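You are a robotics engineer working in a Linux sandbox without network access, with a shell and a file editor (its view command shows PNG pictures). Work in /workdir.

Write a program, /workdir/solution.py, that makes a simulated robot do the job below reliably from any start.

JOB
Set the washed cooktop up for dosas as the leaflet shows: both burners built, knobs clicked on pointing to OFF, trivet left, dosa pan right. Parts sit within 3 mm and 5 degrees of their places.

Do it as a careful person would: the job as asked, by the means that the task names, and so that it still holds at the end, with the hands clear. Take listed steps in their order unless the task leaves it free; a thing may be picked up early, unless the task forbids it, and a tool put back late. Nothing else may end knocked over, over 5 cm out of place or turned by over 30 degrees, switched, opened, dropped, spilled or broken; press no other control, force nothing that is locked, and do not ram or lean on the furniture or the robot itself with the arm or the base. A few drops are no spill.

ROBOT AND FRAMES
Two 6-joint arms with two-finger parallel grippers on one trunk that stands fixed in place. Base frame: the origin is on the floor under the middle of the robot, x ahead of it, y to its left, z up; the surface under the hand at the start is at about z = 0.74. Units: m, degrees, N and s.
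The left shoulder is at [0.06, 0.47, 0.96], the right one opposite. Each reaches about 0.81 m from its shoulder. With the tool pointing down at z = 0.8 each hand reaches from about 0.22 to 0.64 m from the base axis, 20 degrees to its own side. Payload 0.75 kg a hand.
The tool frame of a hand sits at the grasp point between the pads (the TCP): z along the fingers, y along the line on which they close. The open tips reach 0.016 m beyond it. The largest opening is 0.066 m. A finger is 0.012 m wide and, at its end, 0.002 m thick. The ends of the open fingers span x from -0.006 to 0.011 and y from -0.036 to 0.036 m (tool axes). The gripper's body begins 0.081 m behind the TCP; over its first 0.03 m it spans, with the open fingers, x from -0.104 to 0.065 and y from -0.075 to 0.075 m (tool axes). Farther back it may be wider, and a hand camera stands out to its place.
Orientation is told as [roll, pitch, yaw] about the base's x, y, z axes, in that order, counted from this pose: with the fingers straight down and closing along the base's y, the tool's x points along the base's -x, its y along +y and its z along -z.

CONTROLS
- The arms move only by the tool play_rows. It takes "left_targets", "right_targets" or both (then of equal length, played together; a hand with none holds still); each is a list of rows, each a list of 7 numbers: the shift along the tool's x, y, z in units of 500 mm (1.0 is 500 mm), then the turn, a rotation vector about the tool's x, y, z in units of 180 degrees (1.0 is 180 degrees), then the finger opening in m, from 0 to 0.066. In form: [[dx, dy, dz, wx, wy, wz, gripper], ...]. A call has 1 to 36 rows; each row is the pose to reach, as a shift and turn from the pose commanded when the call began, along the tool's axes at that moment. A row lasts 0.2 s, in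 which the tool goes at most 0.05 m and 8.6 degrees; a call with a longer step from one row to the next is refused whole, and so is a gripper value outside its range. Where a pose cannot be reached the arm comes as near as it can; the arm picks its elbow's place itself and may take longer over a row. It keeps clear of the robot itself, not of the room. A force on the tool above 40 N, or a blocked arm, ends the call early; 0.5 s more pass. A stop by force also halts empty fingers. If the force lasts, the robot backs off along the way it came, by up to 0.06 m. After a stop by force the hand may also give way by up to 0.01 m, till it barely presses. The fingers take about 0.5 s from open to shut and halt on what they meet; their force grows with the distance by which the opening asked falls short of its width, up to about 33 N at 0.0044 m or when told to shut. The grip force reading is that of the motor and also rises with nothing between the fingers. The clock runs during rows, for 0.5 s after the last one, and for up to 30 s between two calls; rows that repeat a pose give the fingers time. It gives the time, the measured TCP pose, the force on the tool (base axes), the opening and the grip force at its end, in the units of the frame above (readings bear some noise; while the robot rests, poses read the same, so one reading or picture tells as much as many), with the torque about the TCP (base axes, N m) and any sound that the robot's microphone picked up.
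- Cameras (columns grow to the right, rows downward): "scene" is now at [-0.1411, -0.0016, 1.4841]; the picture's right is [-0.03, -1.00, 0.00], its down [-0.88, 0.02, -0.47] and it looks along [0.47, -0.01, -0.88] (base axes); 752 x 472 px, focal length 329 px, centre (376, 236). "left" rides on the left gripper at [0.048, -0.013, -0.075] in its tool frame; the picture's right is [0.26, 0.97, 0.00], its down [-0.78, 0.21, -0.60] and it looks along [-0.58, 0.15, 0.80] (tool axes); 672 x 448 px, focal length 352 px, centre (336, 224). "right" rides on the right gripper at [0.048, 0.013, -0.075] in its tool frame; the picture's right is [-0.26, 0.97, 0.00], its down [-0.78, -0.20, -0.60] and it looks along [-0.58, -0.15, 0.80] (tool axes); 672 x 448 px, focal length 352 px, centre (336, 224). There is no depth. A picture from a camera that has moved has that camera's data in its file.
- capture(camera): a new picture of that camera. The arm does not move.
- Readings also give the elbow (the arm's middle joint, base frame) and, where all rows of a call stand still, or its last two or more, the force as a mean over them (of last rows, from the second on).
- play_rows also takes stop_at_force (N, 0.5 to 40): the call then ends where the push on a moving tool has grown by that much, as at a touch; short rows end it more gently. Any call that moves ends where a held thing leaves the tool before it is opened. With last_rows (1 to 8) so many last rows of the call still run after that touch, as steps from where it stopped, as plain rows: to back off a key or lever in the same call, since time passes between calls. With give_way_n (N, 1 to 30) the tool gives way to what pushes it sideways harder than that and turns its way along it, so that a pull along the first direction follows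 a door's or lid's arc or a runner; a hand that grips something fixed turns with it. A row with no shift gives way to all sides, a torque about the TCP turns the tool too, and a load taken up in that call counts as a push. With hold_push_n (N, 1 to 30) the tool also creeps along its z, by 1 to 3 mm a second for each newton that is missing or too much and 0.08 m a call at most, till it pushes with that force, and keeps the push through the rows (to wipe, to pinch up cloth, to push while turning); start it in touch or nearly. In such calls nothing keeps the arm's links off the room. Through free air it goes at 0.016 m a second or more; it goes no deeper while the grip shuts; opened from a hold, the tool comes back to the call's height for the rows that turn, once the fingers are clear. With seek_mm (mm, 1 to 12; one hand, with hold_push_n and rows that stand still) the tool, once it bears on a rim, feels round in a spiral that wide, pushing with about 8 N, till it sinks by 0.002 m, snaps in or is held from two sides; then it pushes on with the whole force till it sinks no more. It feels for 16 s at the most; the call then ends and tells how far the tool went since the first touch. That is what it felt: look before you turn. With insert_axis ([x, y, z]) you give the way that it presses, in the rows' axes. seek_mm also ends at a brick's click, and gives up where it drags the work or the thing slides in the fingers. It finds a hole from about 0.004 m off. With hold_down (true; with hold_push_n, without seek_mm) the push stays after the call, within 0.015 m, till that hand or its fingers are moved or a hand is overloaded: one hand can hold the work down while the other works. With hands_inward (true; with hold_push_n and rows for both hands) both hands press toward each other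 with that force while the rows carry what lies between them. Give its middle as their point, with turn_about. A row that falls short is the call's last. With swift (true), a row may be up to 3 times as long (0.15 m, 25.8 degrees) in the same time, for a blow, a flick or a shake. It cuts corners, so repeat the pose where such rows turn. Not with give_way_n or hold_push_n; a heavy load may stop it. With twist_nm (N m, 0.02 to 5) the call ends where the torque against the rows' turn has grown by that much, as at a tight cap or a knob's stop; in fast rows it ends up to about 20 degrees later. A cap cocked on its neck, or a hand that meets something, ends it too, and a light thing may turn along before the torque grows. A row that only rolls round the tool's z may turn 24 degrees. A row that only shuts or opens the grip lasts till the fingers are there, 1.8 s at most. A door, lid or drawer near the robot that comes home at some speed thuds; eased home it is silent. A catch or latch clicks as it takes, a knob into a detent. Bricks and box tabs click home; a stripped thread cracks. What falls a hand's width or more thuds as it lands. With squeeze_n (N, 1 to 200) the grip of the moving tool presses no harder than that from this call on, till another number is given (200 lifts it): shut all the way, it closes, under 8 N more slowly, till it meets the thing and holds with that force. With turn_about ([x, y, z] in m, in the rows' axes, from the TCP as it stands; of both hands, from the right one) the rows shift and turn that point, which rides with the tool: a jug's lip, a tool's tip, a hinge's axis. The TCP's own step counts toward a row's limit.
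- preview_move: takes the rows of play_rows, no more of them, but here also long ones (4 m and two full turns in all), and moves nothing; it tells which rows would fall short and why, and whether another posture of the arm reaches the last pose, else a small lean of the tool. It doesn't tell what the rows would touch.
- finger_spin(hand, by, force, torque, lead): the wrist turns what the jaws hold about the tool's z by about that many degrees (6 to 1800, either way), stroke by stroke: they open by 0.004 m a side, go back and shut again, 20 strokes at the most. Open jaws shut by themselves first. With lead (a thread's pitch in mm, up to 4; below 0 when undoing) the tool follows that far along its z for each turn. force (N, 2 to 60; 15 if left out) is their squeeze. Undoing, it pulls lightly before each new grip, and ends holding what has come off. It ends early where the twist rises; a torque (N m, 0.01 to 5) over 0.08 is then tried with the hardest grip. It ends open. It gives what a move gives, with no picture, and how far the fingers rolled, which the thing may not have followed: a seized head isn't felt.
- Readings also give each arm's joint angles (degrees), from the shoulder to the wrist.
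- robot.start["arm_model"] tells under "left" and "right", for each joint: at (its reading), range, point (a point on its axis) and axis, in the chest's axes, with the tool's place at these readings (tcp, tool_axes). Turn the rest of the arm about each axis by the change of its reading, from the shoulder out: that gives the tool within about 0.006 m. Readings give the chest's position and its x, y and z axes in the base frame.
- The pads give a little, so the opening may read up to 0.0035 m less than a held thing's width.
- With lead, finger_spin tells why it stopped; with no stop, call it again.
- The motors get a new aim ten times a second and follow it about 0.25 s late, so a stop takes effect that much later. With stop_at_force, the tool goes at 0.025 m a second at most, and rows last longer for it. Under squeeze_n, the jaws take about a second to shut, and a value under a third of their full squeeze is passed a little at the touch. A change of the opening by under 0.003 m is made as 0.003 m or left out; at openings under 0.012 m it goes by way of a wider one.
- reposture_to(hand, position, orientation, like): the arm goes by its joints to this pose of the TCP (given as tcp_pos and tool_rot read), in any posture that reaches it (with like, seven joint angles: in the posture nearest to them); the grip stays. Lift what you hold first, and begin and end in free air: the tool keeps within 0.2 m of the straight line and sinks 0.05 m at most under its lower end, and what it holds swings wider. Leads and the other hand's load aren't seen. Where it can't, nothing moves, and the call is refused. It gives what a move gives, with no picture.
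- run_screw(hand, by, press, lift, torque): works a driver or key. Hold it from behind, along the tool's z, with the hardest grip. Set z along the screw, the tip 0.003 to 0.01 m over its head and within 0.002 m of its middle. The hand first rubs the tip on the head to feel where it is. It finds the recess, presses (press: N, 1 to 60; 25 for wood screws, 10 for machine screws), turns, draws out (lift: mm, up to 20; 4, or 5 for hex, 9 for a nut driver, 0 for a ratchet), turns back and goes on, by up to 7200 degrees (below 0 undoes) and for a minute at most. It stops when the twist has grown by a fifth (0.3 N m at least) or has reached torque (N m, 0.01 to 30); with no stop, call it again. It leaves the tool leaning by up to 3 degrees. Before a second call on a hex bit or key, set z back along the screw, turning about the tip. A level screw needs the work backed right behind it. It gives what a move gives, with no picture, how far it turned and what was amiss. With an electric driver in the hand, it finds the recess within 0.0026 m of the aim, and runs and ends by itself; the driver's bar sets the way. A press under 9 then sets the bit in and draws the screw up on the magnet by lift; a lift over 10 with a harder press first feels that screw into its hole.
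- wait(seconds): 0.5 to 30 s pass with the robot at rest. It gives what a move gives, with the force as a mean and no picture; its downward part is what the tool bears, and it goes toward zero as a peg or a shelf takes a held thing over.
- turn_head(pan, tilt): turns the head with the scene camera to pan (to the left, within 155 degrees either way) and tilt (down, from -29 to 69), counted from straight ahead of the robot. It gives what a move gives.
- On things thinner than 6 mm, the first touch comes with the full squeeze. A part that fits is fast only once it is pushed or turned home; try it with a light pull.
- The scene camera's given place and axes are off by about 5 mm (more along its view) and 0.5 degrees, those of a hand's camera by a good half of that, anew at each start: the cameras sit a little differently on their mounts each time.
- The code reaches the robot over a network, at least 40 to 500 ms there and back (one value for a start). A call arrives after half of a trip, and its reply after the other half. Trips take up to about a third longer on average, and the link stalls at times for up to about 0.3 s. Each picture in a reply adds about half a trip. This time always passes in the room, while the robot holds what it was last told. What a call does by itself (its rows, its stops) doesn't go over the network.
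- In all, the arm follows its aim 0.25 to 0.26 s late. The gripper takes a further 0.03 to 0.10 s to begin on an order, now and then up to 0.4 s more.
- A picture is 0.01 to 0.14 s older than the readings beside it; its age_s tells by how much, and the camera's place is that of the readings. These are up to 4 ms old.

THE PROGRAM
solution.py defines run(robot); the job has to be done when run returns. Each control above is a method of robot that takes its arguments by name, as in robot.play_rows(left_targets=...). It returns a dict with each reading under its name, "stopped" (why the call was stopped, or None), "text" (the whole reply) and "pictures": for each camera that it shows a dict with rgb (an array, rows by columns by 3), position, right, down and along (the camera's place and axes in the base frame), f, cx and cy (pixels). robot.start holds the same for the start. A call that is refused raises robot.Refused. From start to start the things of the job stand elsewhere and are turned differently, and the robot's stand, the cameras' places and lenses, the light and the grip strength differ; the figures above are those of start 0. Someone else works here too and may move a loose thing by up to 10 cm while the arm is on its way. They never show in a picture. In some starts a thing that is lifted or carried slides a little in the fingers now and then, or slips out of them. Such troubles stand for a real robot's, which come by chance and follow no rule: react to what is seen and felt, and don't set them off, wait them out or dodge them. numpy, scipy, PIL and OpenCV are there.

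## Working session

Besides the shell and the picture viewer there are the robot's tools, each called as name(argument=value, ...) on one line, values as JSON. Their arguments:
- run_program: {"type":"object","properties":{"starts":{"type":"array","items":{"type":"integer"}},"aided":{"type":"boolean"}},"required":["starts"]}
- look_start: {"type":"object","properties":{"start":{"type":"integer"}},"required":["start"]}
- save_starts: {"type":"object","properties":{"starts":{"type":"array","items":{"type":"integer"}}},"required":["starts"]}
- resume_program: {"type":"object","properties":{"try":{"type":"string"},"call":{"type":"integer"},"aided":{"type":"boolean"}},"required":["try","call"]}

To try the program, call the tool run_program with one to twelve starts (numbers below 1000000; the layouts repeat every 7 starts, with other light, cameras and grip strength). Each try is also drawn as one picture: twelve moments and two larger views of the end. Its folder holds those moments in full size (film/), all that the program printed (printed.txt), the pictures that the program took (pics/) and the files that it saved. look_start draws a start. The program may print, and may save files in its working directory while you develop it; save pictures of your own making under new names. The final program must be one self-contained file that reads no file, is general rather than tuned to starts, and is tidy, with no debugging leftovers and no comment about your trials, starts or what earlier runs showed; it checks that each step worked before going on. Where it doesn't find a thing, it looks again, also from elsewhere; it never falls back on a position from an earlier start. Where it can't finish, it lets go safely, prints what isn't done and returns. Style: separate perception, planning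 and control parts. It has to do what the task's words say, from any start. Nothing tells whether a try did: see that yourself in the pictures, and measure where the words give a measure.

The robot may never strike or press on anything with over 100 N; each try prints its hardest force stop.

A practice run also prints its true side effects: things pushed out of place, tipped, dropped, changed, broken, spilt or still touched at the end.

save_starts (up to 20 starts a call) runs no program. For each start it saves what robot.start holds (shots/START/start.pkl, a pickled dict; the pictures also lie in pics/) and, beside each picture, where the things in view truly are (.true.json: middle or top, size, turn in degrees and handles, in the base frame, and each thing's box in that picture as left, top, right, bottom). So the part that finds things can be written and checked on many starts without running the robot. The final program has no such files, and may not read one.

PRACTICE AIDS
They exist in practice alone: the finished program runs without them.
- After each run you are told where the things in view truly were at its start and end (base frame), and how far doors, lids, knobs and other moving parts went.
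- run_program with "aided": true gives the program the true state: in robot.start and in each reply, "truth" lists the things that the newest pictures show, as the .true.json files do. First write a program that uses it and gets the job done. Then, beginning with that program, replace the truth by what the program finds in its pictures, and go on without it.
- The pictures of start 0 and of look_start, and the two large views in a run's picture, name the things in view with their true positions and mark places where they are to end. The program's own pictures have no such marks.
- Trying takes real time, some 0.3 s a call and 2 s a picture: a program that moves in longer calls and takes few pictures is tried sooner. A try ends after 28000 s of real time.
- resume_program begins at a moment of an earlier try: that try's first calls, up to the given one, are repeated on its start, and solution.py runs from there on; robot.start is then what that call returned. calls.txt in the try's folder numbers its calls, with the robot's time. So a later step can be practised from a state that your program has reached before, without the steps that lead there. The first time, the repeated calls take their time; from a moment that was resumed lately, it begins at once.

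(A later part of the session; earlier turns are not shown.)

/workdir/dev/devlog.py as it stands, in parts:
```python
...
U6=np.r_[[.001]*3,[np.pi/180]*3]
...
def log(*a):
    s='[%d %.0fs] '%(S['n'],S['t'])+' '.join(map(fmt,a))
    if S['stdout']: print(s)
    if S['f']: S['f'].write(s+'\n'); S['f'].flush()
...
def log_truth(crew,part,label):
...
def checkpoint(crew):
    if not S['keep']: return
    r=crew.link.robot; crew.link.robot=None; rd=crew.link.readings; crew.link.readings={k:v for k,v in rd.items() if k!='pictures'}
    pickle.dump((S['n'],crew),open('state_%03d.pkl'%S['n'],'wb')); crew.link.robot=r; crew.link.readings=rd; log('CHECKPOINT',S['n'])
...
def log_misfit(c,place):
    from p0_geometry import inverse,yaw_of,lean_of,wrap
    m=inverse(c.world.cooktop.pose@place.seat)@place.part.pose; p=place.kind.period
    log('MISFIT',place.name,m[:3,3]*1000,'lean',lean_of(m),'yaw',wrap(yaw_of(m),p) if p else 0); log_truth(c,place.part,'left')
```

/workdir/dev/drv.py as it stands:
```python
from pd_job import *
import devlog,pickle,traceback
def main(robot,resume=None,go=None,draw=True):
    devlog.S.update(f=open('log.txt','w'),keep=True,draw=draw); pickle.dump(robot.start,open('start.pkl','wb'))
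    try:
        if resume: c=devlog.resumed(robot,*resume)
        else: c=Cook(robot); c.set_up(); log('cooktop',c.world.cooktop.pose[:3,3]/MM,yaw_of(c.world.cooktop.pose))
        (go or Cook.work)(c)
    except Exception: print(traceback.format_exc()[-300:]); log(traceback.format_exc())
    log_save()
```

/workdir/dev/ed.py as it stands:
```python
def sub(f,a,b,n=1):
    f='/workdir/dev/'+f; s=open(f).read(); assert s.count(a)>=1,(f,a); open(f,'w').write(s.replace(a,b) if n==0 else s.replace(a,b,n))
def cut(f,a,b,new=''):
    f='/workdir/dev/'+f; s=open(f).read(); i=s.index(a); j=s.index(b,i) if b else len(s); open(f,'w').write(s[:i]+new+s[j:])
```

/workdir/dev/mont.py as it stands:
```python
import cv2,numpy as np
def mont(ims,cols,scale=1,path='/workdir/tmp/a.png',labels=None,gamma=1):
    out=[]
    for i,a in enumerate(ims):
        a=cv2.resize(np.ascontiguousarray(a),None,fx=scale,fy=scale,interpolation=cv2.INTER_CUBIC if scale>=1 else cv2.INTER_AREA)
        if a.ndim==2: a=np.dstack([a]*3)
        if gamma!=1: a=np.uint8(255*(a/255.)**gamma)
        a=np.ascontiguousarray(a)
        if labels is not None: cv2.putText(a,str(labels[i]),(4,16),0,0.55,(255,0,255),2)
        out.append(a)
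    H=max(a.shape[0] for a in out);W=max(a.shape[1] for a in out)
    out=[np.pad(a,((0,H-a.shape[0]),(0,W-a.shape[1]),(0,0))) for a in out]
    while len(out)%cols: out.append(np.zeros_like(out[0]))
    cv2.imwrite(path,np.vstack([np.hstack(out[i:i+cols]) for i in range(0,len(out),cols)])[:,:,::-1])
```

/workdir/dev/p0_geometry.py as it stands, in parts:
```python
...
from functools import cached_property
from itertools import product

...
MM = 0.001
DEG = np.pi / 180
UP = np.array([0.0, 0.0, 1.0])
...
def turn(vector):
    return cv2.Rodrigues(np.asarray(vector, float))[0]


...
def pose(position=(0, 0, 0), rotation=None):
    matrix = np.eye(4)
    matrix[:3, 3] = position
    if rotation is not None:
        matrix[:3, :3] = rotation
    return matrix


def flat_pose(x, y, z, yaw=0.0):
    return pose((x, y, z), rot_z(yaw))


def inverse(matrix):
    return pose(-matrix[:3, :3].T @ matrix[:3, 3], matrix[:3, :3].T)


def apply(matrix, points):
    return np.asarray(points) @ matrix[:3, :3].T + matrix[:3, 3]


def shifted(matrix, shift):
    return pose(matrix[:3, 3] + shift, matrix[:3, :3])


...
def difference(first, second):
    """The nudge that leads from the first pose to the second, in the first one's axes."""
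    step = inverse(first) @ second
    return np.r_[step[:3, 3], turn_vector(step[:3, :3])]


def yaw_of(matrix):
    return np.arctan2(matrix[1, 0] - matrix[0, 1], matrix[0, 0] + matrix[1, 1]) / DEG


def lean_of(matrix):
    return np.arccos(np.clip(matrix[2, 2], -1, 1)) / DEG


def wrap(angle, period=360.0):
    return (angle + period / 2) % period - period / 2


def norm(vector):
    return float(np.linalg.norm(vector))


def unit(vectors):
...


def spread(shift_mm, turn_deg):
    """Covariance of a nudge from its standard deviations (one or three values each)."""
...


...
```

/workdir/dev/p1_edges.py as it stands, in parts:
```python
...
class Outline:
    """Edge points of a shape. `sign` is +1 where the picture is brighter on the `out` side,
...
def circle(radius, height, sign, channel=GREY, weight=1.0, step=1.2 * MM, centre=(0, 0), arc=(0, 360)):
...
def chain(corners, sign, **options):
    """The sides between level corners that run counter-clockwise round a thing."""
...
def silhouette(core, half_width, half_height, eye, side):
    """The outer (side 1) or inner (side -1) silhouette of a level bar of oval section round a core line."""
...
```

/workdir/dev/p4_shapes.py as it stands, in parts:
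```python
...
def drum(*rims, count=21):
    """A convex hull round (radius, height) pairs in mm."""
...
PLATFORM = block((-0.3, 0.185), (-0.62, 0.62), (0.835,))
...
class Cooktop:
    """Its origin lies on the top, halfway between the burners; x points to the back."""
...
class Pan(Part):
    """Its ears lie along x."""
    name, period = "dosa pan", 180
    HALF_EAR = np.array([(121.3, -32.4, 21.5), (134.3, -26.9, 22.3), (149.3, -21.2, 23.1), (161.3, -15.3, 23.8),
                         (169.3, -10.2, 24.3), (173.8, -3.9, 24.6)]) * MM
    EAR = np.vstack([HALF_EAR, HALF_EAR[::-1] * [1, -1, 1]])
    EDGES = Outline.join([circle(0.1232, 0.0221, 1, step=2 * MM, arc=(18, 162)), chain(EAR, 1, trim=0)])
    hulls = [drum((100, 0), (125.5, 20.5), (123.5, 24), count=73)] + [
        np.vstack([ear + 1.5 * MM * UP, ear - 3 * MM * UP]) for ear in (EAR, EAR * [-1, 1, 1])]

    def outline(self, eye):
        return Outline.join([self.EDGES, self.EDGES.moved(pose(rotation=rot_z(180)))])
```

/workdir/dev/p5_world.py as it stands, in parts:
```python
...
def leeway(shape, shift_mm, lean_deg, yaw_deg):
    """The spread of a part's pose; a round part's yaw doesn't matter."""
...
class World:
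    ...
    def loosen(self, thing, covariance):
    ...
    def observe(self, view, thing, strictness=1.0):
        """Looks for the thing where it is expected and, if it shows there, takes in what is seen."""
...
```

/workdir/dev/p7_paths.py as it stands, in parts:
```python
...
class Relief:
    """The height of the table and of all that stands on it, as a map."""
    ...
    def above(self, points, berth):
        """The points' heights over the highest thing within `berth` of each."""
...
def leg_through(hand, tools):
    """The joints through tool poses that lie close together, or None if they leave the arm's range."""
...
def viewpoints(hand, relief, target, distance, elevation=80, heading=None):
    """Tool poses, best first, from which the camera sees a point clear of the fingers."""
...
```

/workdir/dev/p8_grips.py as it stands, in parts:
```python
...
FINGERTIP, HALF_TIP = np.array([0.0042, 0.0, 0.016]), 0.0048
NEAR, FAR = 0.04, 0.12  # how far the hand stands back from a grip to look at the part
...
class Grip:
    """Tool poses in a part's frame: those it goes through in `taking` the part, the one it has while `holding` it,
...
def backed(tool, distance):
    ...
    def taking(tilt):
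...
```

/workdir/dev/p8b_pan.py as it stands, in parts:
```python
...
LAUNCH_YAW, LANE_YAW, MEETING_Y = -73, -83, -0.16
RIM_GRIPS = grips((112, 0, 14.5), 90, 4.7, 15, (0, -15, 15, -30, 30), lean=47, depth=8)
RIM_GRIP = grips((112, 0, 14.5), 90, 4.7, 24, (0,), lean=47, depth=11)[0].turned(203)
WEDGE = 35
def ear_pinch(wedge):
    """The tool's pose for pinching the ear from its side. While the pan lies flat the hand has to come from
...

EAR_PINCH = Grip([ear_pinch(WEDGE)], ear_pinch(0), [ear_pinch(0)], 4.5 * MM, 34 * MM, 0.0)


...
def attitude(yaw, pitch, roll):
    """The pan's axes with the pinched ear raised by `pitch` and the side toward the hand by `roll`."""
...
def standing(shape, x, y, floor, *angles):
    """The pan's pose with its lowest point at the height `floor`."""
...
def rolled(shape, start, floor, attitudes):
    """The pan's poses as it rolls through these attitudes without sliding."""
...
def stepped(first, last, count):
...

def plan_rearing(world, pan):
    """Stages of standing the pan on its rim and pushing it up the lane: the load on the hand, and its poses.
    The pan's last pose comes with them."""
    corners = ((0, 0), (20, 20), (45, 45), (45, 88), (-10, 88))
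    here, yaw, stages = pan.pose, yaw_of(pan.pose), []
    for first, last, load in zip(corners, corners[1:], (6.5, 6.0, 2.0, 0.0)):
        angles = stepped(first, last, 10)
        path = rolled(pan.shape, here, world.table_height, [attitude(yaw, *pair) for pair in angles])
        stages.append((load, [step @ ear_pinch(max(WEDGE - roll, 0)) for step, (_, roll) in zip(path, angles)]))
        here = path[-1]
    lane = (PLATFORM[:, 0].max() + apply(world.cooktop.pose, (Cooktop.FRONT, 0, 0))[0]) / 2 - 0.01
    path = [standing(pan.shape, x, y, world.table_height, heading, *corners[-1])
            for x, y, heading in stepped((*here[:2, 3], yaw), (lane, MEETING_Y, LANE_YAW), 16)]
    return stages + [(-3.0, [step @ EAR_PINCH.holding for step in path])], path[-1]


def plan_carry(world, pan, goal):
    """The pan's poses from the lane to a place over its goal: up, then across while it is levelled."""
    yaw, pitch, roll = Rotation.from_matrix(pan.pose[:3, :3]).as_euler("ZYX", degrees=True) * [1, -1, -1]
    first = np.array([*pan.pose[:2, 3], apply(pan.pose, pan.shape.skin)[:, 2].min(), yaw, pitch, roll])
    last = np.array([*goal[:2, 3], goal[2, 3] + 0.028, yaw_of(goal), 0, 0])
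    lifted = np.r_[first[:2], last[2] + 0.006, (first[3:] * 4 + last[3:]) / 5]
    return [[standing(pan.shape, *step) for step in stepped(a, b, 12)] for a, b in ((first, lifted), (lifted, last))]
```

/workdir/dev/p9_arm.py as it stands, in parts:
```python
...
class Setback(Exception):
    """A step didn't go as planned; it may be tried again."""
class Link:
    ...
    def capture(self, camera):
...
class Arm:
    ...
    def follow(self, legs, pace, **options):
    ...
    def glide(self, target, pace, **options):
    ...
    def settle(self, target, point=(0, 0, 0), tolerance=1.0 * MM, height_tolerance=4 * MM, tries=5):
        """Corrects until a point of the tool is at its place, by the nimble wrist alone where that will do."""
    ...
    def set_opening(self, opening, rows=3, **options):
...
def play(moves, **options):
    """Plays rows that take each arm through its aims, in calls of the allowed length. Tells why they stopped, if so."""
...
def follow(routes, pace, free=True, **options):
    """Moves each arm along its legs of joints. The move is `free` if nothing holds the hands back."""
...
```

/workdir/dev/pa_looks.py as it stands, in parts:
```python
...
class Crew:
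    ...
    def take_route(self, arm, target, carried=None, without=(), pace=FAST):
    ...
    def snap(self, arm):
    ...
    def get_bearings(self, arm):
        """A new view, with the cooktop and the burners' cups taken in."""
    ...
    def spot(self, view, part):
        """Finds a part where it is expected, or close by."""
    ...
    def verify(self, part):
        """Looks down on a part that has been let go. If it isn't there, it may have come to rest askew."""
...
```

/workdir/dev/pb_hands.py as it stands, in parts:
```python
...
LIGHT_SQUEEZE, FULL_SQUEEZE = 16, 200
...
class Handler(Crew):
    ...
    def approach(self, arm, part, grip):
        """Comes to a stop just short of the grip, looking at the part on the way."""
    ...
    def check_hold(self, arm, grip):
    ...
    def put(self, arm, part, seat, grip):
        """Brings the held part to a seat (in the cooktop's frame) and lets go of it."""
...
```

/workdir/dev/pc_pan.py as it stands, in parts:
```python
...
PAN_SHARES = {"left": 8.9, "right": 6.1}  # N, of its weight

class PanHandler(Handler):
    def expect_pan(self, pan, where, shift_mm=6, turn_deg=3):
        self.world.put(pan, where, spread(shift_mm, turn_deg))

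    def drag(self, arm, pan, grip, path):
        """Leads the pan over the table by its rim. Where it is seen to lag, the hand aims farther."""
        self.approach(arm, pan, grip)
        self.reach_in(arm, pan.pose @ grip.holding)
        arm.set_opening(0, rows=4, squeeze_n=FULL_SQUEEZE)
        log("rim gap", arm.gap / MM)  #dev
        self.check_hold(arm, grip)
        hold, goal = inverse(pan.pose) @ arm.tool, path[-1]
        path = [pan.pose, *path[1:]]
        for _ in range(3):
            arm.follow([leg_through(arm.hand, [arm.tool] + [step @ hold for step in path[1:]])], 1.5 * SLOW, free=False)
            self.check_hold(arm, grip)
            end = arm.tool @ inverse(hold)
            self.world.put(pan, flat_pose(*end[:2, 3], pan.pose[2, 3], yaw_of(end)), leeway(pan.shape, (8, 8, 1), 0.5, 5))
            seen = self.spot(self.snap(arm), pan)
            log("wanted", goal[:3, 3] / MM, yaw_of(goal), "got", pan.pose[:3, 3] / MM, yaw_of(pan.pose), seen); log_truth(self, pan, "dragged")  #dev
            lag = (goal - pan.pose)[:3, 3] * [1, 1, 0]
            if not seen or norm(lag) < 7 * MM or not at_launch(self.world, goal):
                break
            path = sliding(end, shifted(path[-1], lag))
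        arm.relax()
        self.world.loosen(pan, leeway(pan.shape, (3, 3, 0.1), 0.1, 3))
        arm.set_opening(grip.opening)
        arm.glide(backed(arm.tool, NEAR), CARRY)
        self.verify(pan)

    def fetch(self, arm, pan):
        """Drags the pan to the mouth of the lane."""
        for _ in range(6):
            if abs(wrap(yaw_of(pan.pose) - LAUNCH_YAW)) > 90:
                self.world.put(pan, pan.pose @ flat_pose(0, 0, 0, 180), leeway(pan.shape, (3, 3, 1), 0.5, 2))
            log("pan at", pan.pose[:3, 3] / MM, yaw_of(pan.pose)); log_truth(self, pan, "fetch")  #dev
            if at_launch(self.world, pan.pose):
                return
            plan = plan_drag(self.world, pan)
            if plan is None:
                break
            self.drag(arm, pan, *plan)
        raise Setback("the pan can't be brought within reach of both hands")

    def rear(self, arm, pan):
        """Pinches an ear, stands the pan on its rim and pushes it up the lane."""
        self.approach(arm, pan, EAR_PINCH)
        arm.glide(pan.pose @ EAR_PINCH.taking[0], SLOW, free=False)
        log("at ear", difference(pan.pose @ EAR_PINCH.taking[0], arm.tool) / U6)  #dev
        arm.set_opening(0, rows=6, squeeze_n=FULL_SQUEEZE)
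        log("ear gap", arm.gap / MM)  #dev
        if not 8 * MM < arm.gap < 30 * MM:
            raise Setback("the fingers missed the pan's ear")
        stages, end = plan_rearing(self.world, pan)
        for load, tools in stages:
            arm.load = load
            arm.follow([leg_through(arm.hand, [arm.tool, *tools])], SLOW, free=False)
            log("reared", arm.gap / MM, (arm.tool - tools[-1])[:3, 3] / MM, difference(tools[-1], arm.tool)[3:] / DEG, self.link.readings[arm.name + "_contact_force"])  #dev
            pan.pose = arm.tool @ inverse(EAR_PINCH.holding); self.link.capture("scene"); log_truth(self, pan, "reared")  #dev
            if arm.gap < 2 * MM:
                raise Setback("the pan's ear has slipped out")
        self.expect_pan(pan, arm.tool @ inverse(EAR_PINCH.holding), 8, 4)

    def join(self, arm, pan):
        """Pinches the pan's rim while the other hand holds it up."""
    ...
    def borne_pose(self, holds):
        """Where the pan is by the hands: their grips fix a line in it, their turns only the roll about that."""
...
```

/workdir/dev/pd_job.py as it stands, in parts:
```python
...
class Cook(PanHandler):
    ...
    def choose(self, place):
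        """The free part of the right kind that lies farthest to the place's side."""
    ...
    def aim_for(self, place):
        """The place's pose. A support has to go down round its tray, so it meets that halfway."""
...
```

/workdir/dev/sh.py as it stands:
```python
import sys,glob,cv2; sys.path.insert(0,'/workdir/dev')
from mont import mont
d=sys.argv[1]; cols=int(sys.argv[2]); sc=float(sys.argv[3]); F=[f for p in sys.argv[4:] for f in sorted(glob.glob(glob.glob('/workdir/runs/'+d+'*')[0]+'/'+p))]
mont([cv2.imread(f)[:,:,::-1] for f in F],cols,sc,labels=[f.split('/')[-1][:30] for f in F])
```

View /workdir/tmp/a.png

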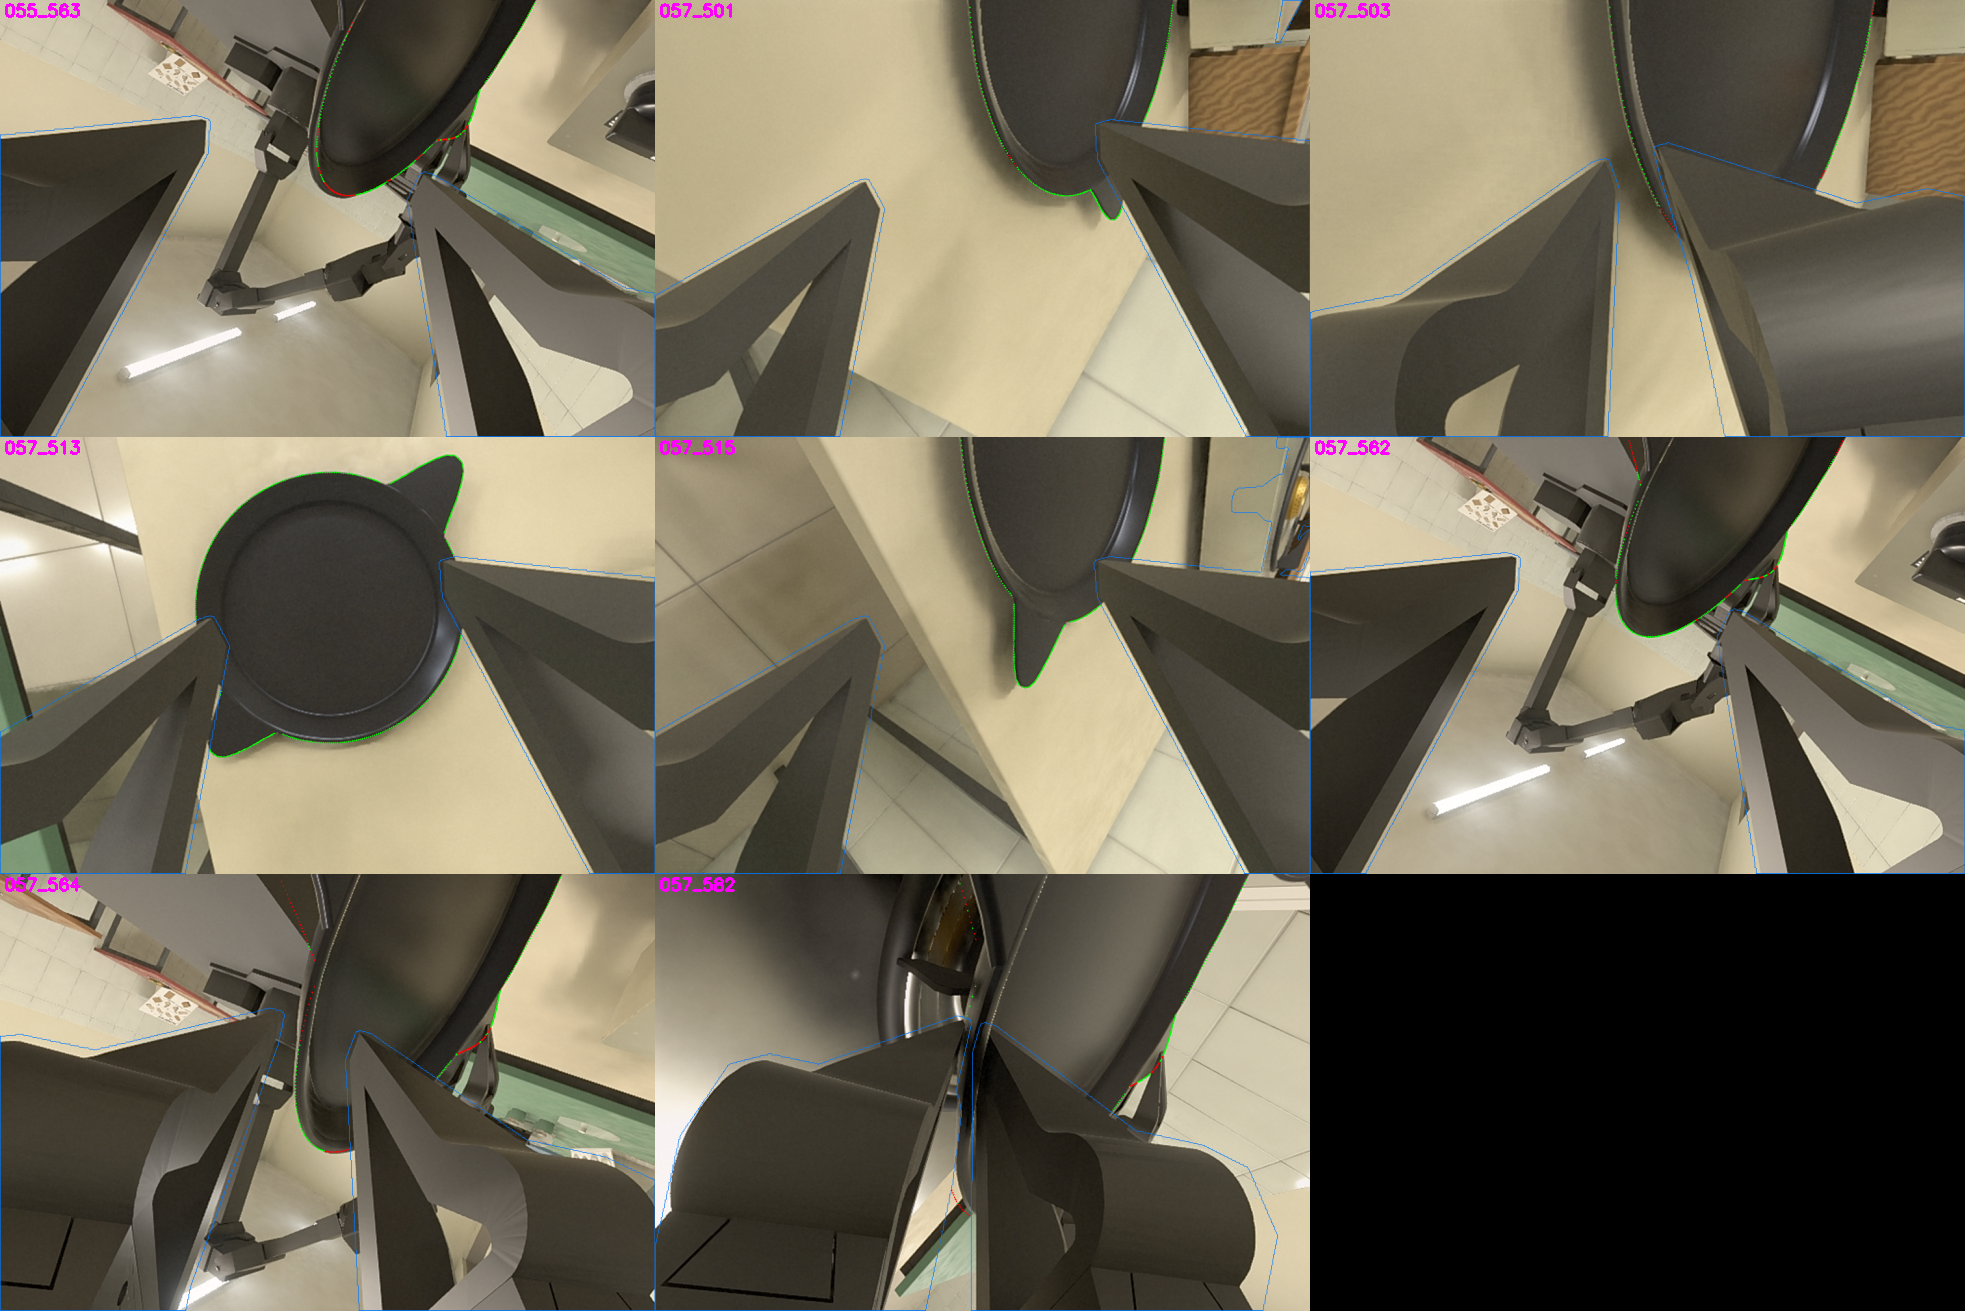

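```bash
cd /workdir/dev; python3 - <<'E'
from ed import *
cut('p4_shapes.py','    HALF_EAR = ',None,'''    HALF_EAR = np.array([(121.3, -32, 19.7), (134.2, -26.5, 20.5), (149.3, -20.8, 21.4), (161.3, -14.9, 22.1),
                         (169.2, -9.9, 22.7), (173.6, -3.8, 23)]) * MM
    EAR = np.vstack([HALF_EAR, HALF_EAR[::-1] * [1, -1, 1]])
    RIM = Outline.join([circle(0.1237, 0.0206, 1, step=2 * MM, arc=(18 + half, 162 + half)) for half in (0, 180)])
    EARS = Outline.join([chain(ear, 1, trim=0) for ear in (EAR, EAR * [-1, -1, 1])])
    hulls = [drum((100, 0), (125.5, 20.5), (123.5, 24), count=73)] + [
        np.vstack([ear + 3 * MM * UP, ear - 1.5 * MM * UP]) for ear in (EAR, EAR * [-1, 1, 1])]

    def outline(self, eye):
        return Outline.join([silhouette(self.RIM, 0.1 * MM, 0.8 * MM, eye, 1),
                             silhouette(self.EARS, 0.8 * MM, 1.5 * MM, eye, 1)])
''')
sub('p8b_pan.py','depth=11)[0].turned(203)','depth=11)[0].turned(205)')
sub('p8b_pan.py','''EAR_PINCH = Grip([ear_pinch(WEDGE)], ear_pinch(0), [ear_pinch(0)], 4.5 * MM, 34 * MM, 0.0)
''','''EAR_PINCH = Grip([ear_pinch(0)], ear_pinch(0), [ear_pinch(0)], 4.5 * MM, 18 * MM, 0.0)
WEDGED_PINCH = replace(EAR_PINCH, taking=[ear_pinch(WEDGE)], opening=34 * MM)
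''')
cut('p8b_pan.py','def plan_rearing',None,'''def plan_rearing(world, pan):
    """The load on the hand and its pose, for each step of standing the pan on its rim and pushing it up the lane."""
    corners = ((0, 0), (20, 20), (45, 45), (45, 88), (-10, 88))
    here, yaw = pan.pose, yaw_of(pan.pose)
    steps = [(0.0, here @ ear_pinch(WEDGE))]
    for first, last, load in zip(corners, corners[1:], (6.5, 6.0, 2.0, 0.0)):
        angles = stepped(first, last, 10)
        path = rolled(pan.shape, here, world.table_height, [attitude(yaw, *pair) for pair in angles])
        steps += [(load, step @ ear_pinch(max(WEDGE - roll, 0))) for step, (_, roll) in zip(path, angles)]
        here = path[-1]
    lane = (PLATFORM[:, 0].max() + apply(world.cooktop.pose, (Cooktop.FRONT, 0, 0))[0]) / 2 - 0.01
    path = [standing(pan.shape, x, y, world.table_height, heading, *corners[-1])
            for x, y, heading in stepped((*here[:2, 3], yaw), (lane, MEETING_Y, LANE_YAW), 16)]
    return steps + [(-3.0, step @ EAR_PINCH.holding) for step in path]


def plan_carry(pan, goal):
    """The pan's poses from the lane to a place over its goal: up, and then across while it is levelled."""
    yaw, pitch, roll = Rotation.from_matrix(pan.pose[:3, :3]).as_euler("ZYX", degrees=True) * [1, -1, -1]
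    first = np.array([*pan.pose[:2, 3], apply(pan.pose, pan.shape.skin)[:, 2].min(), yaw, pitch, roll])
    last = np.array([*goal[:2, 3], goal[2, 3] + 0.03, yaw_of(goal), 0, 0])
    lifted = np.r_[first[:2], last[2] + 0.006, (first[3:] * 4 + last[3:]) / 5]
    return [[standing(pan.shape, *step) for step in stepped(a, b, 12)] for a, b in ((first, lifted), (lifted, last))]


def nearest(poses, here):
    return int(np.argmin([norm(difference(here, other) * np.repeat([1, 0.15], 3)) for other in poses]))
''')
sub('p0_geometry.py','from itertools import product','from itertools import groupby, product')
cut('pc_pan.py','    def rear(',None,'''    def lead_ear(self, arm, steps):
        for load, stage in groupby(steps, key=lambda step: step[0]):
            arm.load = load
            tools = [tool for _, tool in stage]
            arm.follow([leg_through(arm.hand, [arm.tool, *tools])], SLOW, free=False)
            log("reared", arm.gap / MM, (arm.tool - tools[-1])[:3, 3] / MM, difference(tools[-1], arm.tool)[3:] / DEG, self.link.readings[arm.name + "_contact_force"])  #dev
            self.check_pinches(arm)

    def pinch_ear(self, arm, pan, grip):
        self.approach(arm, pan, grip)
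        arm.glide(pan.pose @ grip.taking[0], SLOW, free=False)
        log("at ear", difference(pan.pose @ grip.taking[0], arm.tool) / U6)  #dev
        arm.set_opening(0, rows=6, squeeze_n=FULL_SQUEEZE)
        log("ear gap", arm.gap / MM)  #dev
        self.check_pinches(arm)

    def pinch_rim(self, arm, pan):
        """Pinches the rim of the pan that the other hand holds, after a look from where its outline shows well."""
        def stance(back):
            return backed(pan.pose @ RIM_GRIP.holding, back)

        arm.opening = OPEN
        if lean_of(pan.pose) > 30:
            for tool in viewpoints(arm.hand, Relief(self.world), pan.pose[:3, 3], 0.36, 55, -150)[:20:7]:
                self.take_route(arm, tool)
                if self.spot(self.get_bearings(arm), pan):
                    break
            else:
                raise Setback("the pan is not where it should stand")
            log_truth(self, pan, "vantage")  #dev
        self.take_route(arm, stance(FAR if lean_of(pan.pose) > 30 else NEAR))
        arm.opening = RIM_GRIP.opening
        arm.glide(stance(NEAR), SLOW)
        self.spot(self.snap(arm), pan)
        log_truth(self, pan, "join")  #dev
        arm.glide(stance(0.025), SLOW)
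        arm.settle(stance(0.025), FINGERTIP, tolerance=1.5 * MM)
        arm.glide(stance(0), SLOW, free=False)
        log("at rim", difference(stance(0), arm.tool) / U6)  #dev
        arm.set_opening(0, rows=4, squeeze_n=FULL_SQUEEZE)
        log("rim gap", arm.gap / MM)  #dev
        self.check_hold(arm, RIM_GRIP)

    def stand_up(self, pan):
        """Stands the pan in the lane, with both hands on it. If that fails, it is laid down again where it was."""
        left, right = self.arms
        self.pinch_ear(right, pan, WEDGED_PINCH)
        steps = plan_rearing(self.world, pan)
        try:
            self.lead_ear(right, steps[1:])
            self.expect_pan(pan, right.tool @ inverse(EAR_PINCH.holding), 7, 5)
            self.link.capture("scene"); log_truth(self, pan, "reared"); checkpoint(self)  #dev
            for tries_left in (2, 1, 0):
                try:
                    return self.pinch_rim(left, pan)
                except Setback as setback:
                    log("SETBACK in join", setback)  #dev
                    if left.opening == 0:
                        left.set_opening(RIM_GRIP.opening)
                    left.glide(backed(left.tool, NEAR), SLOW)
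                    self.world.loosen(pan, spread(5, 3))
                    if not tries_left:
                        raise
        except Setback:
            self.miss(pan)
            if right.gap > 2 * MM:
                self.lead_ear(right, steps[nearest([tool for _, tool in steps], right.tool)::-1])
            raise

    def check_pinches(self, *arms):
        if min(arm.gap for arm in arms) < 2 * MM:
            raise Setback("the pan is not between the fingers")

    def take_weight(self, *shares):
        for share in shares:
            for arm in self.arms:
                arm.load = share * PAN_SHARES[arm.name]
            follow({arm: [np.array([arm.joints] * 2)] for arm in self.arms}, CREEP, free=False)

    def bear(self, pan, path, pace, free=True):
        """Moves the pan through these poses with both hands; after a stop it goes on from where it is."""
        holds = {arm: inverse(pan.pose) @ arm.tool for arm in self.arms}
        for tries_left in range(4, -1, -1):
            try:
                follow({arm: [leg_through(arm.hand, [arm.tool] + [step @ hold for step in path])]
                        for arm, hold in holds.items()}, pace, free=free)
                break
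            except Setback:
                self.check_pinches(*self.arms)
                path = path[nearest(path, borne_pose(holds)):]
                if not tries_left:
                    raise
        for arm, hold in holds.items(): log("  borne", arm.name, arm.gap / MM, (arm.tool - path[-1] @ hold)[:3, 3] / MM, difference(path[-1] @ hold, arm.tool)[3:] / DEG, self.link.readings[arm.name + "_contact_force"], arm.bias)  #dev
        self.check_pinches(*self.arms)
        turned = norm(difference(pan.pose, path[-1])[3:]) / DEG
        self.expect_pan(pan, borne_pose(holds), 1 + turned / 40, (1.5 + turned / 25, 0.7, 0.7))
        self.watch(pan)

    def watch(self, pan):
        """Looks at the pan in the hands, through the left camera and from the head."""
        log_truth(self, pan, "by hands")  #dev
        self.spot(self.snap(self.arms[0]), pan)
        log_truth(self, pan, "by left")  #dev
        if lean_of(pan.pose) < 30:
            view = self.world.view(self.link.capture("scene"), self.world.head)
            self.world.observe(view, self.world.cooktop)
            self.world.observe(view, pan)
            log_truth(self, pan, "by scene")  #dev

    def set_down(self, pan, goal):
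        """Brings the pan true just over its goal and lowers it, until it is seen to sit there; then lets go."""
        def miss(height):
            found = difference(shifted(goal, height * UP), pan.pose)
            log("miss", height / MM, found / U6)  #dev
            return found

        for _ in range(3):
            for _ in range(5):
                self.bear(pan, [shifted(goal, 6 * MM * UP)], CREEP)
                off = miss(6 * MM)
                if norm(off[:2]) < 1.2 * MM and abs(off[2]) < 3 * MM and norm(off[3:]) < 1.5 * DEG:
                    break
            for depth in (1.5 * MM, 3 * MM, 4 * MM):
                self.bear(pan, [shifted(goal, -depth * UP)], CREEP, free=False)
                if miss(0)[2] < 1.5 * MM and lean_of(pan.pose) < 1:
                    break
            if norm(miss(0)[:2]) < 1.6 * MM:
                break
        for arm in self.arms:
            arm.bias = np.zeros(6)
        self.take_weight(0.5, 0)
        self.link.capture("scene"); log_truth(self, pan, "rest")  #dev
        for arm, grip in zip(self.arms, (RIM_GRIP, EAR_PINCH)):
            arm.opening = grip.opening
        play({arm: [arm.aim] * 3 for arm in self.arms})
        self.world.put(pan, flat_pose(*pan.pose[:2, 3], goal[2, 3], yaw_of(pan.pose)), leeway(pan.shape, (3, 3, 0.6), 0.6, 3))
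        for arm in self.arms:
            arm.glide(backed(arm.tool, NEAR), SLOW)

    def move_pan(self, pan, goal):
        self.fetch(self.arms[1], pan)
        checkpoint(self)  #dev
        self.stand_up(pan)
        checkpoint(self)  #dev
        self.take_weight(0.35, 0.7, 1)
        for path in plan_carry(pan, goal):
            self.bear(pan, path, 0.7 * SLOW)
        checkpoint(self)  #dev
        self.set_down(pan, goal)

    def adjust_pan(self, pan, goal):
        """Takes the pan up from its support again, to correct it by what it was seen to be off from above."""
        left, right = self.arms
        self.turn_pan_over(pan, yaw_of(goal))
        correction = goal @ inverse(pan.pose)
        self.pinch_ear(right, pan, EAR_PINCH)
        self.pinch_rim(left, pan)
        self.world.loosen(pan, leeway(pan.shape, (2, 2, 0.5), 0.5, 1))
        self.watch(pan)
        goal = flat_pose(*(correction @ pan.pose)[:2, 3], goal[2, 3], yaw_of(correction @ pan.pose))
        self.take_weight(0.5, 1)
        self.bear(pan, [shifted(pan.pose, 8 * MM * UP)], CREEP)
        self.set_down(pan, goal)
''')
sub('pc_pan.py','''            if abs(wrap(yaw_of(pan.pose) - LAUNCH_YAW)) > 90:
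                self.world.put(pan, pan.pose @ flat_pose(0, 0, 0, 180), leeway(pan.shape, (3, 3, 1), 0.5, 2))
''','''            self.turn_pan_over(pan, LAUNCH_YAW)
''')
sub('pc_pan.py','    def drag(','''    def turn_pan_over(self, pan, yaw):
        """Both ears look alike: counts the one that lies nearer to this yaw as the pan's x."""
        if abs(wrap(yaw_of(pan.pose) - yaw)) > 90:
            self.world.put(pan, pan.pose @ flat_pose(0, 0, 0, 180), leeway(pan.shape, (1, 1, 1), 0.5, 1))

    def drag(''')
sub('pc_pan.py','class PanHandler(Handler):','''def borne_pose(holds):
    """Where the pan is by the arms that hold it: their grips fix a line in it, their turns the roll about that."""
    inner, outer = (np.array([apply(tool, FINGERTIP) for tool in tools])
                    for tools in (holds.values(), [arm.tool for arm in holds]))
    axes = Rotation.from_matrix([(arm.tool @ inverse(hold))[:3, :3] for arm, hold in holds.items()]).mean().as_matrix()
    axes = turn(np.cross(unit(axes @ (inner[1] - inner[0])), unit(outer[1] - outer[0]))) @ axes
    return pose(outer.mean(0) - axes @ inner.mean(0), axes)


class PanHandler(Handler):''')
s=open('pc_pan.py').read().replace('turn_pan_over','choose_ear'); open('pc_pan.py','w').write(s)
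E
cat > e7.py <<'E'
from drv import *
def go(c):
    place=c.places[-1]; pan=place.part=c.choose(place); c.move_pan(pan,c.aim_for(place))
    c.verify(pan); log_misfit(c,place)
    c.adjust_pan(pan,c.aim_for(place))
    c.verify(pan); log_misfit(c,place)
E
python3 -c "import e7"
```

```text
(no output)
```

resume_program(try="048_start2", call=498, aided=true)

```text
start 2: the program ran to its end; ended at 1453 s after 136 calls; force stops 0; side effects: none; picture: runs/058_start2/film.png
truly, at the start (base frame, m): burner cup middle [0.385, 0.119, 0.776], turned -100.0 degrees; washed drip tray middle [0.328, 0.26, 0.747], turned -88.0 degrees; brass burner crown middle [0.384, -0.092, 0.748], turned -91.0 degrees; washed pan support middle [0.646, 0.378, 0.755], turned -80.0 degrees; burner cup middle [0.39, 0.034, 0.776], turned -87.0 degrees; washed drip tray middle [0.327, -0.429, 0.747], turned -85.0 degrees; brass burner crown middle [0.261, -0.017, 0.748], turned -84.0 degrees; washed pan support middle [0.396, 0.511, 0.755], turned -36.0 degrees; washed trivet middle [0.314, -0.242, 0.745], turned -110.0 degrees; washed dosa pan middle [0.645, -0.43, 0.753], turned -12.0 degrees; cooktop knob middle [0.3, 0.107, 0.756], turned -21.0 degrees; cooktop knob middle [0.289, -0.121, 0.756], turned -160.0 degrees
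truly, at the end (base frame, m): burner cup middle [0.636, 0.135, 0.8], turned -131.0 degrees; washed drip tray middle [0.637, 0.134, 0.83], turned 58.0 degrees; washed pan support middle [0.637, -0.134, 0.85], turned -136.0 degrees; washed drip tray middle [0.635, -0.135, 0.83], turned -73.0 degrees; brass burner crown middle [0.636, 0.135, 0.838], turned 25.0 degrees; washed pan support middle [0.637, 0.135, 0.85], turned 136.0 degrees; washed trivet middle [0.635, 0.133, 0.866], turned -90.0 degrees; washed dosa pan middle [0.637, -0.135, 0.879], turned -65.0 degrees; cooktop knob middle [0.469, 0.135, 0.853], turned -90.0 degrees; cooktop knob middle [0.469, -0.135, 0.853], turned -93.0 degrees; leaflet middle [0.899, 0.0, 0.993], turned -90.0 degrees
```

```bash
cd /workdir; dev/lp 058 "TRUTH reared" 170 | grep -v "by hands"
```

```text
[558 1299s] TRUTH reared Pan [ 325. -157.  861.] yaw -85 tilt 79 | est-true [-9.03 -8.56  3.14] dyaw 10.5 lean 86.6
[558 1299s] CHECKPOINT 558
[560 1306s] TRUTH vantage Pan [ 325. -156.  861.] yaw -85 tilt 79 | est-true [ 0.56 -6.1  -3.48] dyaw 9.69 lean 79.5
[563 1315s] TRUTH join Pan [ 325. -156.  861.] yaw -85 tilt 79 | est-true [ 0.52 -6.1  -3.74] dyaw 9.6 lean 79.4
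[565 1320s] at rim [-0.76 -0.29 -0.11  0.14  0.26  0.32]
[566 1321s] rim gap 4.8
[566 1321s] CHECKPOINT 566
[570 1333s]   borne left 5.2 [ 3.97 -1.05 16.6 ] [ 0.91 -5.44 -2.22] [9.0, -6.6, -5.1] [ 0.94 -0.04  0.09 -2.    0.07 -0.12]
[570 1333s]   borne right 4.1 [3.42 2.23 6.86] [-0.91  1.08  0.11] [-1.2, -4.2, -4.4] [ 0.    0.11  0.16 -0.87  0.22  0.11]
[571 1333s] TRUTH by left Pan [ 323. -160. 1046.] yaw -78 tilt 70 | est-true [ 0.91 -9.53 -9.54] dyaw 6.3 lean 70.3
[573 1347s]   borne left 5.2 [ 2.04 -3.78  4.56] [-1.26  0.58  0.65] [-4.5, 4.8, -8.7] [ 0.87 -0.1   0.6  -1.04  0.41 -0.43]
[573 1347s]   borne right 4.1 [ 0.53 -3.95 -0.45] [-0.65 -0.81  0.8 ] [1.4, 0.1, -7.9] [ 0.05  0.08  0.08 -1.85 -0.02  0.19]
[574 1347s] TRUTH by left Pan [ 627. -135.  913.] yaw -62 tilt 2 | est-true [ 7.49 -7.74 -1.62] dyaw -3.5 lean 1.13
[575 1347s] TRUTH by scene Pan [ 626. -135.  913.] yaw -62 tilt 2 | est-true [ 8.17 -6.99 -2.01] dyaw -3.51 lean 1.33
[575 1347s] CHECKPOINT 575
[576 1351s]   borne left 5.2 [-1.5  -0.53 -1.49] [-0.07  0.2   0.13] [-5.5, 7.0, -9.1] [ 0.87 -0.1   0.43 -0.83  0.56 -0.55]
[576 1351s]   borne right 4.1 [-0.6  -0.26 -1.77] [-0.04  0.13  0.32] [-2.1, 1.0, -6.2] [ 0.06  0.04  0.07 -1.84 -0.08  0.14]
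[577 1351s] TRUTH by left Pan [ 625. -133.  886.] yaw -62 tilt 1 | est-true [ 7.75 -6.69 -1.64] dyaw -3.06 lean 0.0387
[578 1351s] TRUTH by scene Pan [ 625. -133.  886.] yaw -62 tilt 1 | est-true [ 7.79 -6.65 -1.65] dyaw -3.06 lean 0.0404
[578 1351s] miss 6 [-0.11 -1.05 -1.36  0.02  0.05  0.27]
[579 1353s]   borne left 5.2 [-0.58 -0.76 -0.29] [-0.28  0.18  0.03] [3.8, -1.8, -8.0] [ 0.87 -0.1   0.43 -0.83  0.56 -0.55]
[579 1353s]   borne right 4.1 [0.17 0.4  0.8 ] [-0.45  0.31 -0.09] [2.1, 0.2, -6.2] [ 0.06  0.04  0.07 -1.84 -0.08  0.14]
[580 1353s] TRUTH by left Pan [ 625. -132.  880.] yaw -62 tilt 1 | est-true [ 8.35 -7.45 -1.5 ] dyaw -3.06 lean 0.365
[581 1353s] TRUTH by scene Pan [ 625. -132.  880.] yaw -62 tilt 1 | est-true [ 8.39 -7.41 -1.51] dyaw -3.06 lean 0.363
[581 1353s] miss 0 [-0.02 -0.36 -1.22  0.25 -0.22  0.27]
[581 1353s] miss 0 [-0.02 -0.36 -1.22  0.25 -0.22  0.27]
[584 1357s] TRUTH rest Pan [ 626. -131.  879.] yaw -62 tilt 1 | est-true [ 7.39 -8.41 -0.51] dyaw -3.06 lean 0.363
[590 1378s] MISFIT right dosa pan [-6.95 -6.51  0.72] lean 0.322 yaw 2.64
[590 1378s] TRUTH left Pan [ 626. -131.  879.] yaw -62 tilt 0 | est-true [-1.34 -4.23  1.25] dyaw -0.623 lean 0.302
[595 1390s] at ear [-0.1  -0.63  0.38  0.26 -0.07  0.3 ]
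[596 1392s] ear gap 4.1
[599 1401s] TRUTH join Pan [ 626. -131.  879.] yaw -62 tilt 0 | est-true [-1.33 -4.36  0.7 ] dyaw -0.586 lean 0.541
[602 1408s] at rim [ 1.19  1.04 -1.15 -0.35  0.06 -0.22]
[603 1409s] rim gap 4.1
[604 1409s] TRUTH by left Pan [ 627. -132.  879.] yaw -62 tilt 0 | est-true [-1.52 -3.27  0.63] dyaw -0.585 lean 0.382
[605 1409s] TRUTH by scene Pan [ 627. -132.  879.] yaw -62 tilt 0 | est-true [-1.55 -3.54  0.55] dyaw -0.63 lean 0.379
[608 1415s]   borne left 4.4 [ 4.01 -1.53 -0.15] [-1.28  0.34  1.25] [6.9, -8.1, -9.1] [ 0.06 -0.26  0.36  0.88  0.6   0.39]
[608 1415s]   borne right 4.4 [ 1.91 -2.53  1.19] [-1.26 -0.97  0.8 ] [3.5, -0.3, -8.6] [-0.01 -0.13 -0.02 -1.46 -0.18  0.17]
[609 1415s] TRUTH by left Pan [ 635. -137.  893.] yaw -64 tilt 1 | est-true [-5.45 -0.66 -1.82] dyaw 0.643 lean 2.57
[610 1415s] TRUTH by scene Pan [ 635. -137.  893.] yaw -64 tilt 2 | est-true [-4.85 -1.21 -1.71] dyaw 0.732 lean 2.68
[611 1419s]   borne left 4.4 [ 0.07 -0.83  4.06] [-0.38  0.02 -0.1 ] [-0.5, -0.4, -6.7] [ 0.05 -0.22  0.39  0.92  0.6   0.34]
[611 1419s]   borne right 4.4 [-0.33 -1.44 -0.17] [-0.26 -0.19  0.14] [-0.9, -1.9, -7.3] [ 0.01 -0.14 -0.07 -1.54 -0.24  0.22]
[612 1419s] TRUTH by left Pan [ 640. -139.  889.] yaw -66 tilt 2 | est-true [-5.95 -1.51  0.05] dyaw 0.743 lean 1.1
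[613 1419s] TRUTH by scene Pan [ 640. -139.  889.] yaw -66 tilt 2 | est-true [-5.78 -2.19  0.07] dyaw 0.757 lean 1.03
[613 1419s] miss 6 [ 1.64 -1.06  3.53 -0.46  0.92  0.03]
[614 1421s]   borne left 4.1 [ 0.92  0.81 -8.24] [ 0.34  0.28 -0.06] [3.8, -4.9, -10.8] [ 0.06 -0.59  0.4   1.1   0.65  0.1 ]
[614 1421s]   borne right 4.8 [0.07 0.7  0.45] [-0.24 -0.1  -0.09] [1.7, 0.9, -7.8] [-0.01 -0.15 -0.07 -1.62 -0.27  0.29]
[615 1421s] TRUTH by left Pan [ 640. -136.  881.] yaw -66 tilt 1 | est-true [-2.56 -3.    0.48] dyaw -0.0433 lean 1.04
[616 1421s] TRUTH by scene Pan [ 640. -136.  881.] yaw -66 tilt 1 | est-true [-2.54 -3.2   0.48] dyaw -0.0716 lean 1.05
[616 1421s] miss 6 [ 1.64  2.79 -4.06 -0.13 -1.04 -0.8 ]
[617 1424s]   borne left 4.1 [ 0.87 -0.12 -0.7 ] [-0.27  0.01  0.32] [5.5, -5.7, -9.9] [ 0.07 -0.61  0.38  1.14  0.74  0.13]
[617 1424s]   borne right 4.8 [1.39 0.1  0.66] [-0.07 -0.11 -0.38] [1.5, 0.1, -7.5] [-0.02 -0.17  0.   -1.63 -0.23  0.34]
[618 1424s] TRUTH by left Pan [ 638. -136.  885.] yaw -65 tilt 0 | est-true [-2.15 -3.2   0.64] dyaw -0.247 lean 0.426
[619 1424s] TRUTH by scene Pan [ 638. -136.  885.] yaw -65 tilt 0 | est-true [-2.15 -3.28  0.59] dyaw -0.251 lean 0.432
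[619 1424s] miss 6 [ 0.87  1.4   0.05  0.34 -0.26  0.02]
[620 1426s]   borne left 4.1 [ 0.59 -0.73 -1.03] [-0.19 -0.04  0.04] [2.6, -3.1, -9.9] [ 0.07 -0.66  0.38  1.16  0.79  0.13]
[620 1426s]   borne right 4.8 [-0.32 -1.17  0.85] [-0.24  0.01 -0.18] [0.8, 0.6, -7.1] [-0.02 -0.16 -0.03 -1.63 -0.23  0.39]
[621 1426s] TRUTH by left Pan [ 637. -137.  885.] yaw -65 tilt 0 | est-true [-2.23 -2.98  0.59] dyaw -0.408 lean 0.459
[622 1426s] TRUTH by scene Pan [ 637. -137.  885.] yaw -65 tilt 0 | est-true [-2.21 -2.93  0.57] dyaw -0.395 lean 0.463
[622 1426s] miss 6 [ 1.04  0.15  0.03  0.26 -0.38 -0.12]
[623 1429s]   borne left 4.1 [0.82 0.27 1.95] [-0.14  0.14 -0.02] [-4.3, 4.8, -10.4] [ 0.07 -0.66  0.38  1.16  0.79  0.13]
[623 1429s]   borne right 4.8 [1.05 0.43 1.36] [-0.63  0.04 -0.18] [2.5, 0.6, -7.6] [-0.02 -0.16 -0.03 -1.63 -0.23  0.39]
[624 1429s] TRUTH by left Pan [ 637. -135.  879.] yaw -65 tilt 0 | est-true [-1.98 -3.69  0.75] dyaw -0.205 lean 0.125
[625 1429s] TRUTH by scene Pan [ 637. -135.  879.] yaw -65 tilt 0 | est-true [-1.98 -3.73  0.71] dyaw -0.211 lean 0.132
[625 1429s] miss 0 [-0.07  0.81  0.16  0.06  0.12  0.06]
[625 1429s] miss 0 [-0.07  0.81  0.16  0.06  0.12  0.06]
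[628 1433s] TRUTH rest Pan [ 637. -135.  879.] yaw -65 tilt 0 | est-true [-1.98 -3.73  0.71] dyaw -0.211 lean 0.132
[634 1453s] MISFIT right dosa pan [0.64 2.08 0.78] lean 0.323 yaw -0.059
[634 1453s] TRUTH left Pan [ 637. -135.  879.] yaw -65 tilt 0 | est-true [-1.16 -3.3   0.77] dyaw -0.312 lean 0.304
```

```bash
cd /workdir; python3 dev/sh.py 058 3 0.62 'fits/560*pan*' 'fits/571*pan*' 'fits/577*pan*' 'fits/609*pan*' 'fits/621*pan*' 'fits/578*pan*'; grep "  fit.*pan" runs/058*/log.txt | grep "^\[56\|^\[57\|^\[609\|^\[61[0-5]\|^\[621"
```

```text
[560 1306s]   fit left dosa pan  OK sup 0.711 len 203 sur 2.64 [-1.93  9.33  9.67  7.84  3.07  3.07] sd [0.62 0.43 0.34 0.11 0.1  0.22]
[563 1315s]   fit left dosa pan  OK sup 0.539 len 169 sur 1.1 [-0.07  0.56  0.21  0.1  -0.13 -0.12] sd [0.6  0.27 0.22 0.09 0.08 0.14]
[571 1333s]   fit left dosa pan  BAD sup 0.368 len 117 sur 2.01 [0.79 1.07 1.84 1.64 0.72 0.21] sd [1.28 0.91 0.43 0.18 0.14 0.48]
[571 1333s]   fit left dosa pan  OK sup 0.611 len 119 sur 3.47 [  6.97 -13.9    2.97  -4.46  -2.09  -0.8 ] sd [1.79 0.44 0.59 0.09 0.21 0.18]
[574 1347s]   fit left dosa pan  OK sup 0.657 len 115 sur 0.878 [-0.91 -0.92 -1.44 -0.95 -0.34  0.11] sd [1.55 0.5  0.5  0.09 0.18 0.21]
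[575 1347s]   fit scene dosa pan  OK sup 0.451 len 93 sur 1.37 [-0.71 -0.14 -0.69 -0.13  0.2  -0.02] sd [1.12 0.82 0.78 0.2  0.2  0.26]
[577 1351s]   fit left dosa pan  OK sup 0.664 len 115 sur 0.271 [ 0.16  0.06  0.2  -0.08 -0.06  0.08] sd [0.96 0.6  0.32 0.1  0.12 0.26]
[578 1351s]   fit scene dosa pan  BAD sup 0.446 len 93 sur 0.701 [-0.47  0.16 -0.08 -0.03  0.1  -0.05] sd [0.77 0.75 0.67 0.2  0.19 0.3 ]
[609 1415s]   fit left dosa pan  OK sup 0.588 len 116 sur 3.22 [ 0.58  0.86  2.87  0.75 -1.07 -0.28] sd [0.99 0.38 0.64 0.17 0.24 0.2 ]
[610 1415s]   fit scene dosa pan  OK sup 0.516 len 94 sur 1.58 [ 0.74  0.15  0.39  0.1  -0.13  0.09] sd [0.74 0.59 0.75 0.22 0.26 0.23]
[612 1419s]   fit left dosa pan  OK sup 0.589 len 118 sur 1.19 [ 0.15 -0.53  1.24 -0.45 -0.04  0.16] sd [1.06 0.36 0.54 0.14 0.22 0.19]
[613 1419s]   fit scene dosa pan  OK sup 0.497 len 92 sur 0.905 [ 0.73 -0.13  0.13  0.08 -0.05  0.01] sd [0.75 0.61 0.7  0.2  0.25 0.24]
[615 1421s]   fit left dosa pan  OK sup 0.804 len 121 sur 3.02 [ 1.76  2.14  0.55 -0.76  0.94 -0.6 ] sd [0.42 0.18 0.15 0.08 0.05 0.08]
[621 1426s]   fit left dosa pan  OK sup 0.806 len 120 sur 0.333 [-0.02  0.26  0.21  0.01  0.01  0.08] sd [0.41 0.18 0.15 0.08 0.06 0.08]
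```

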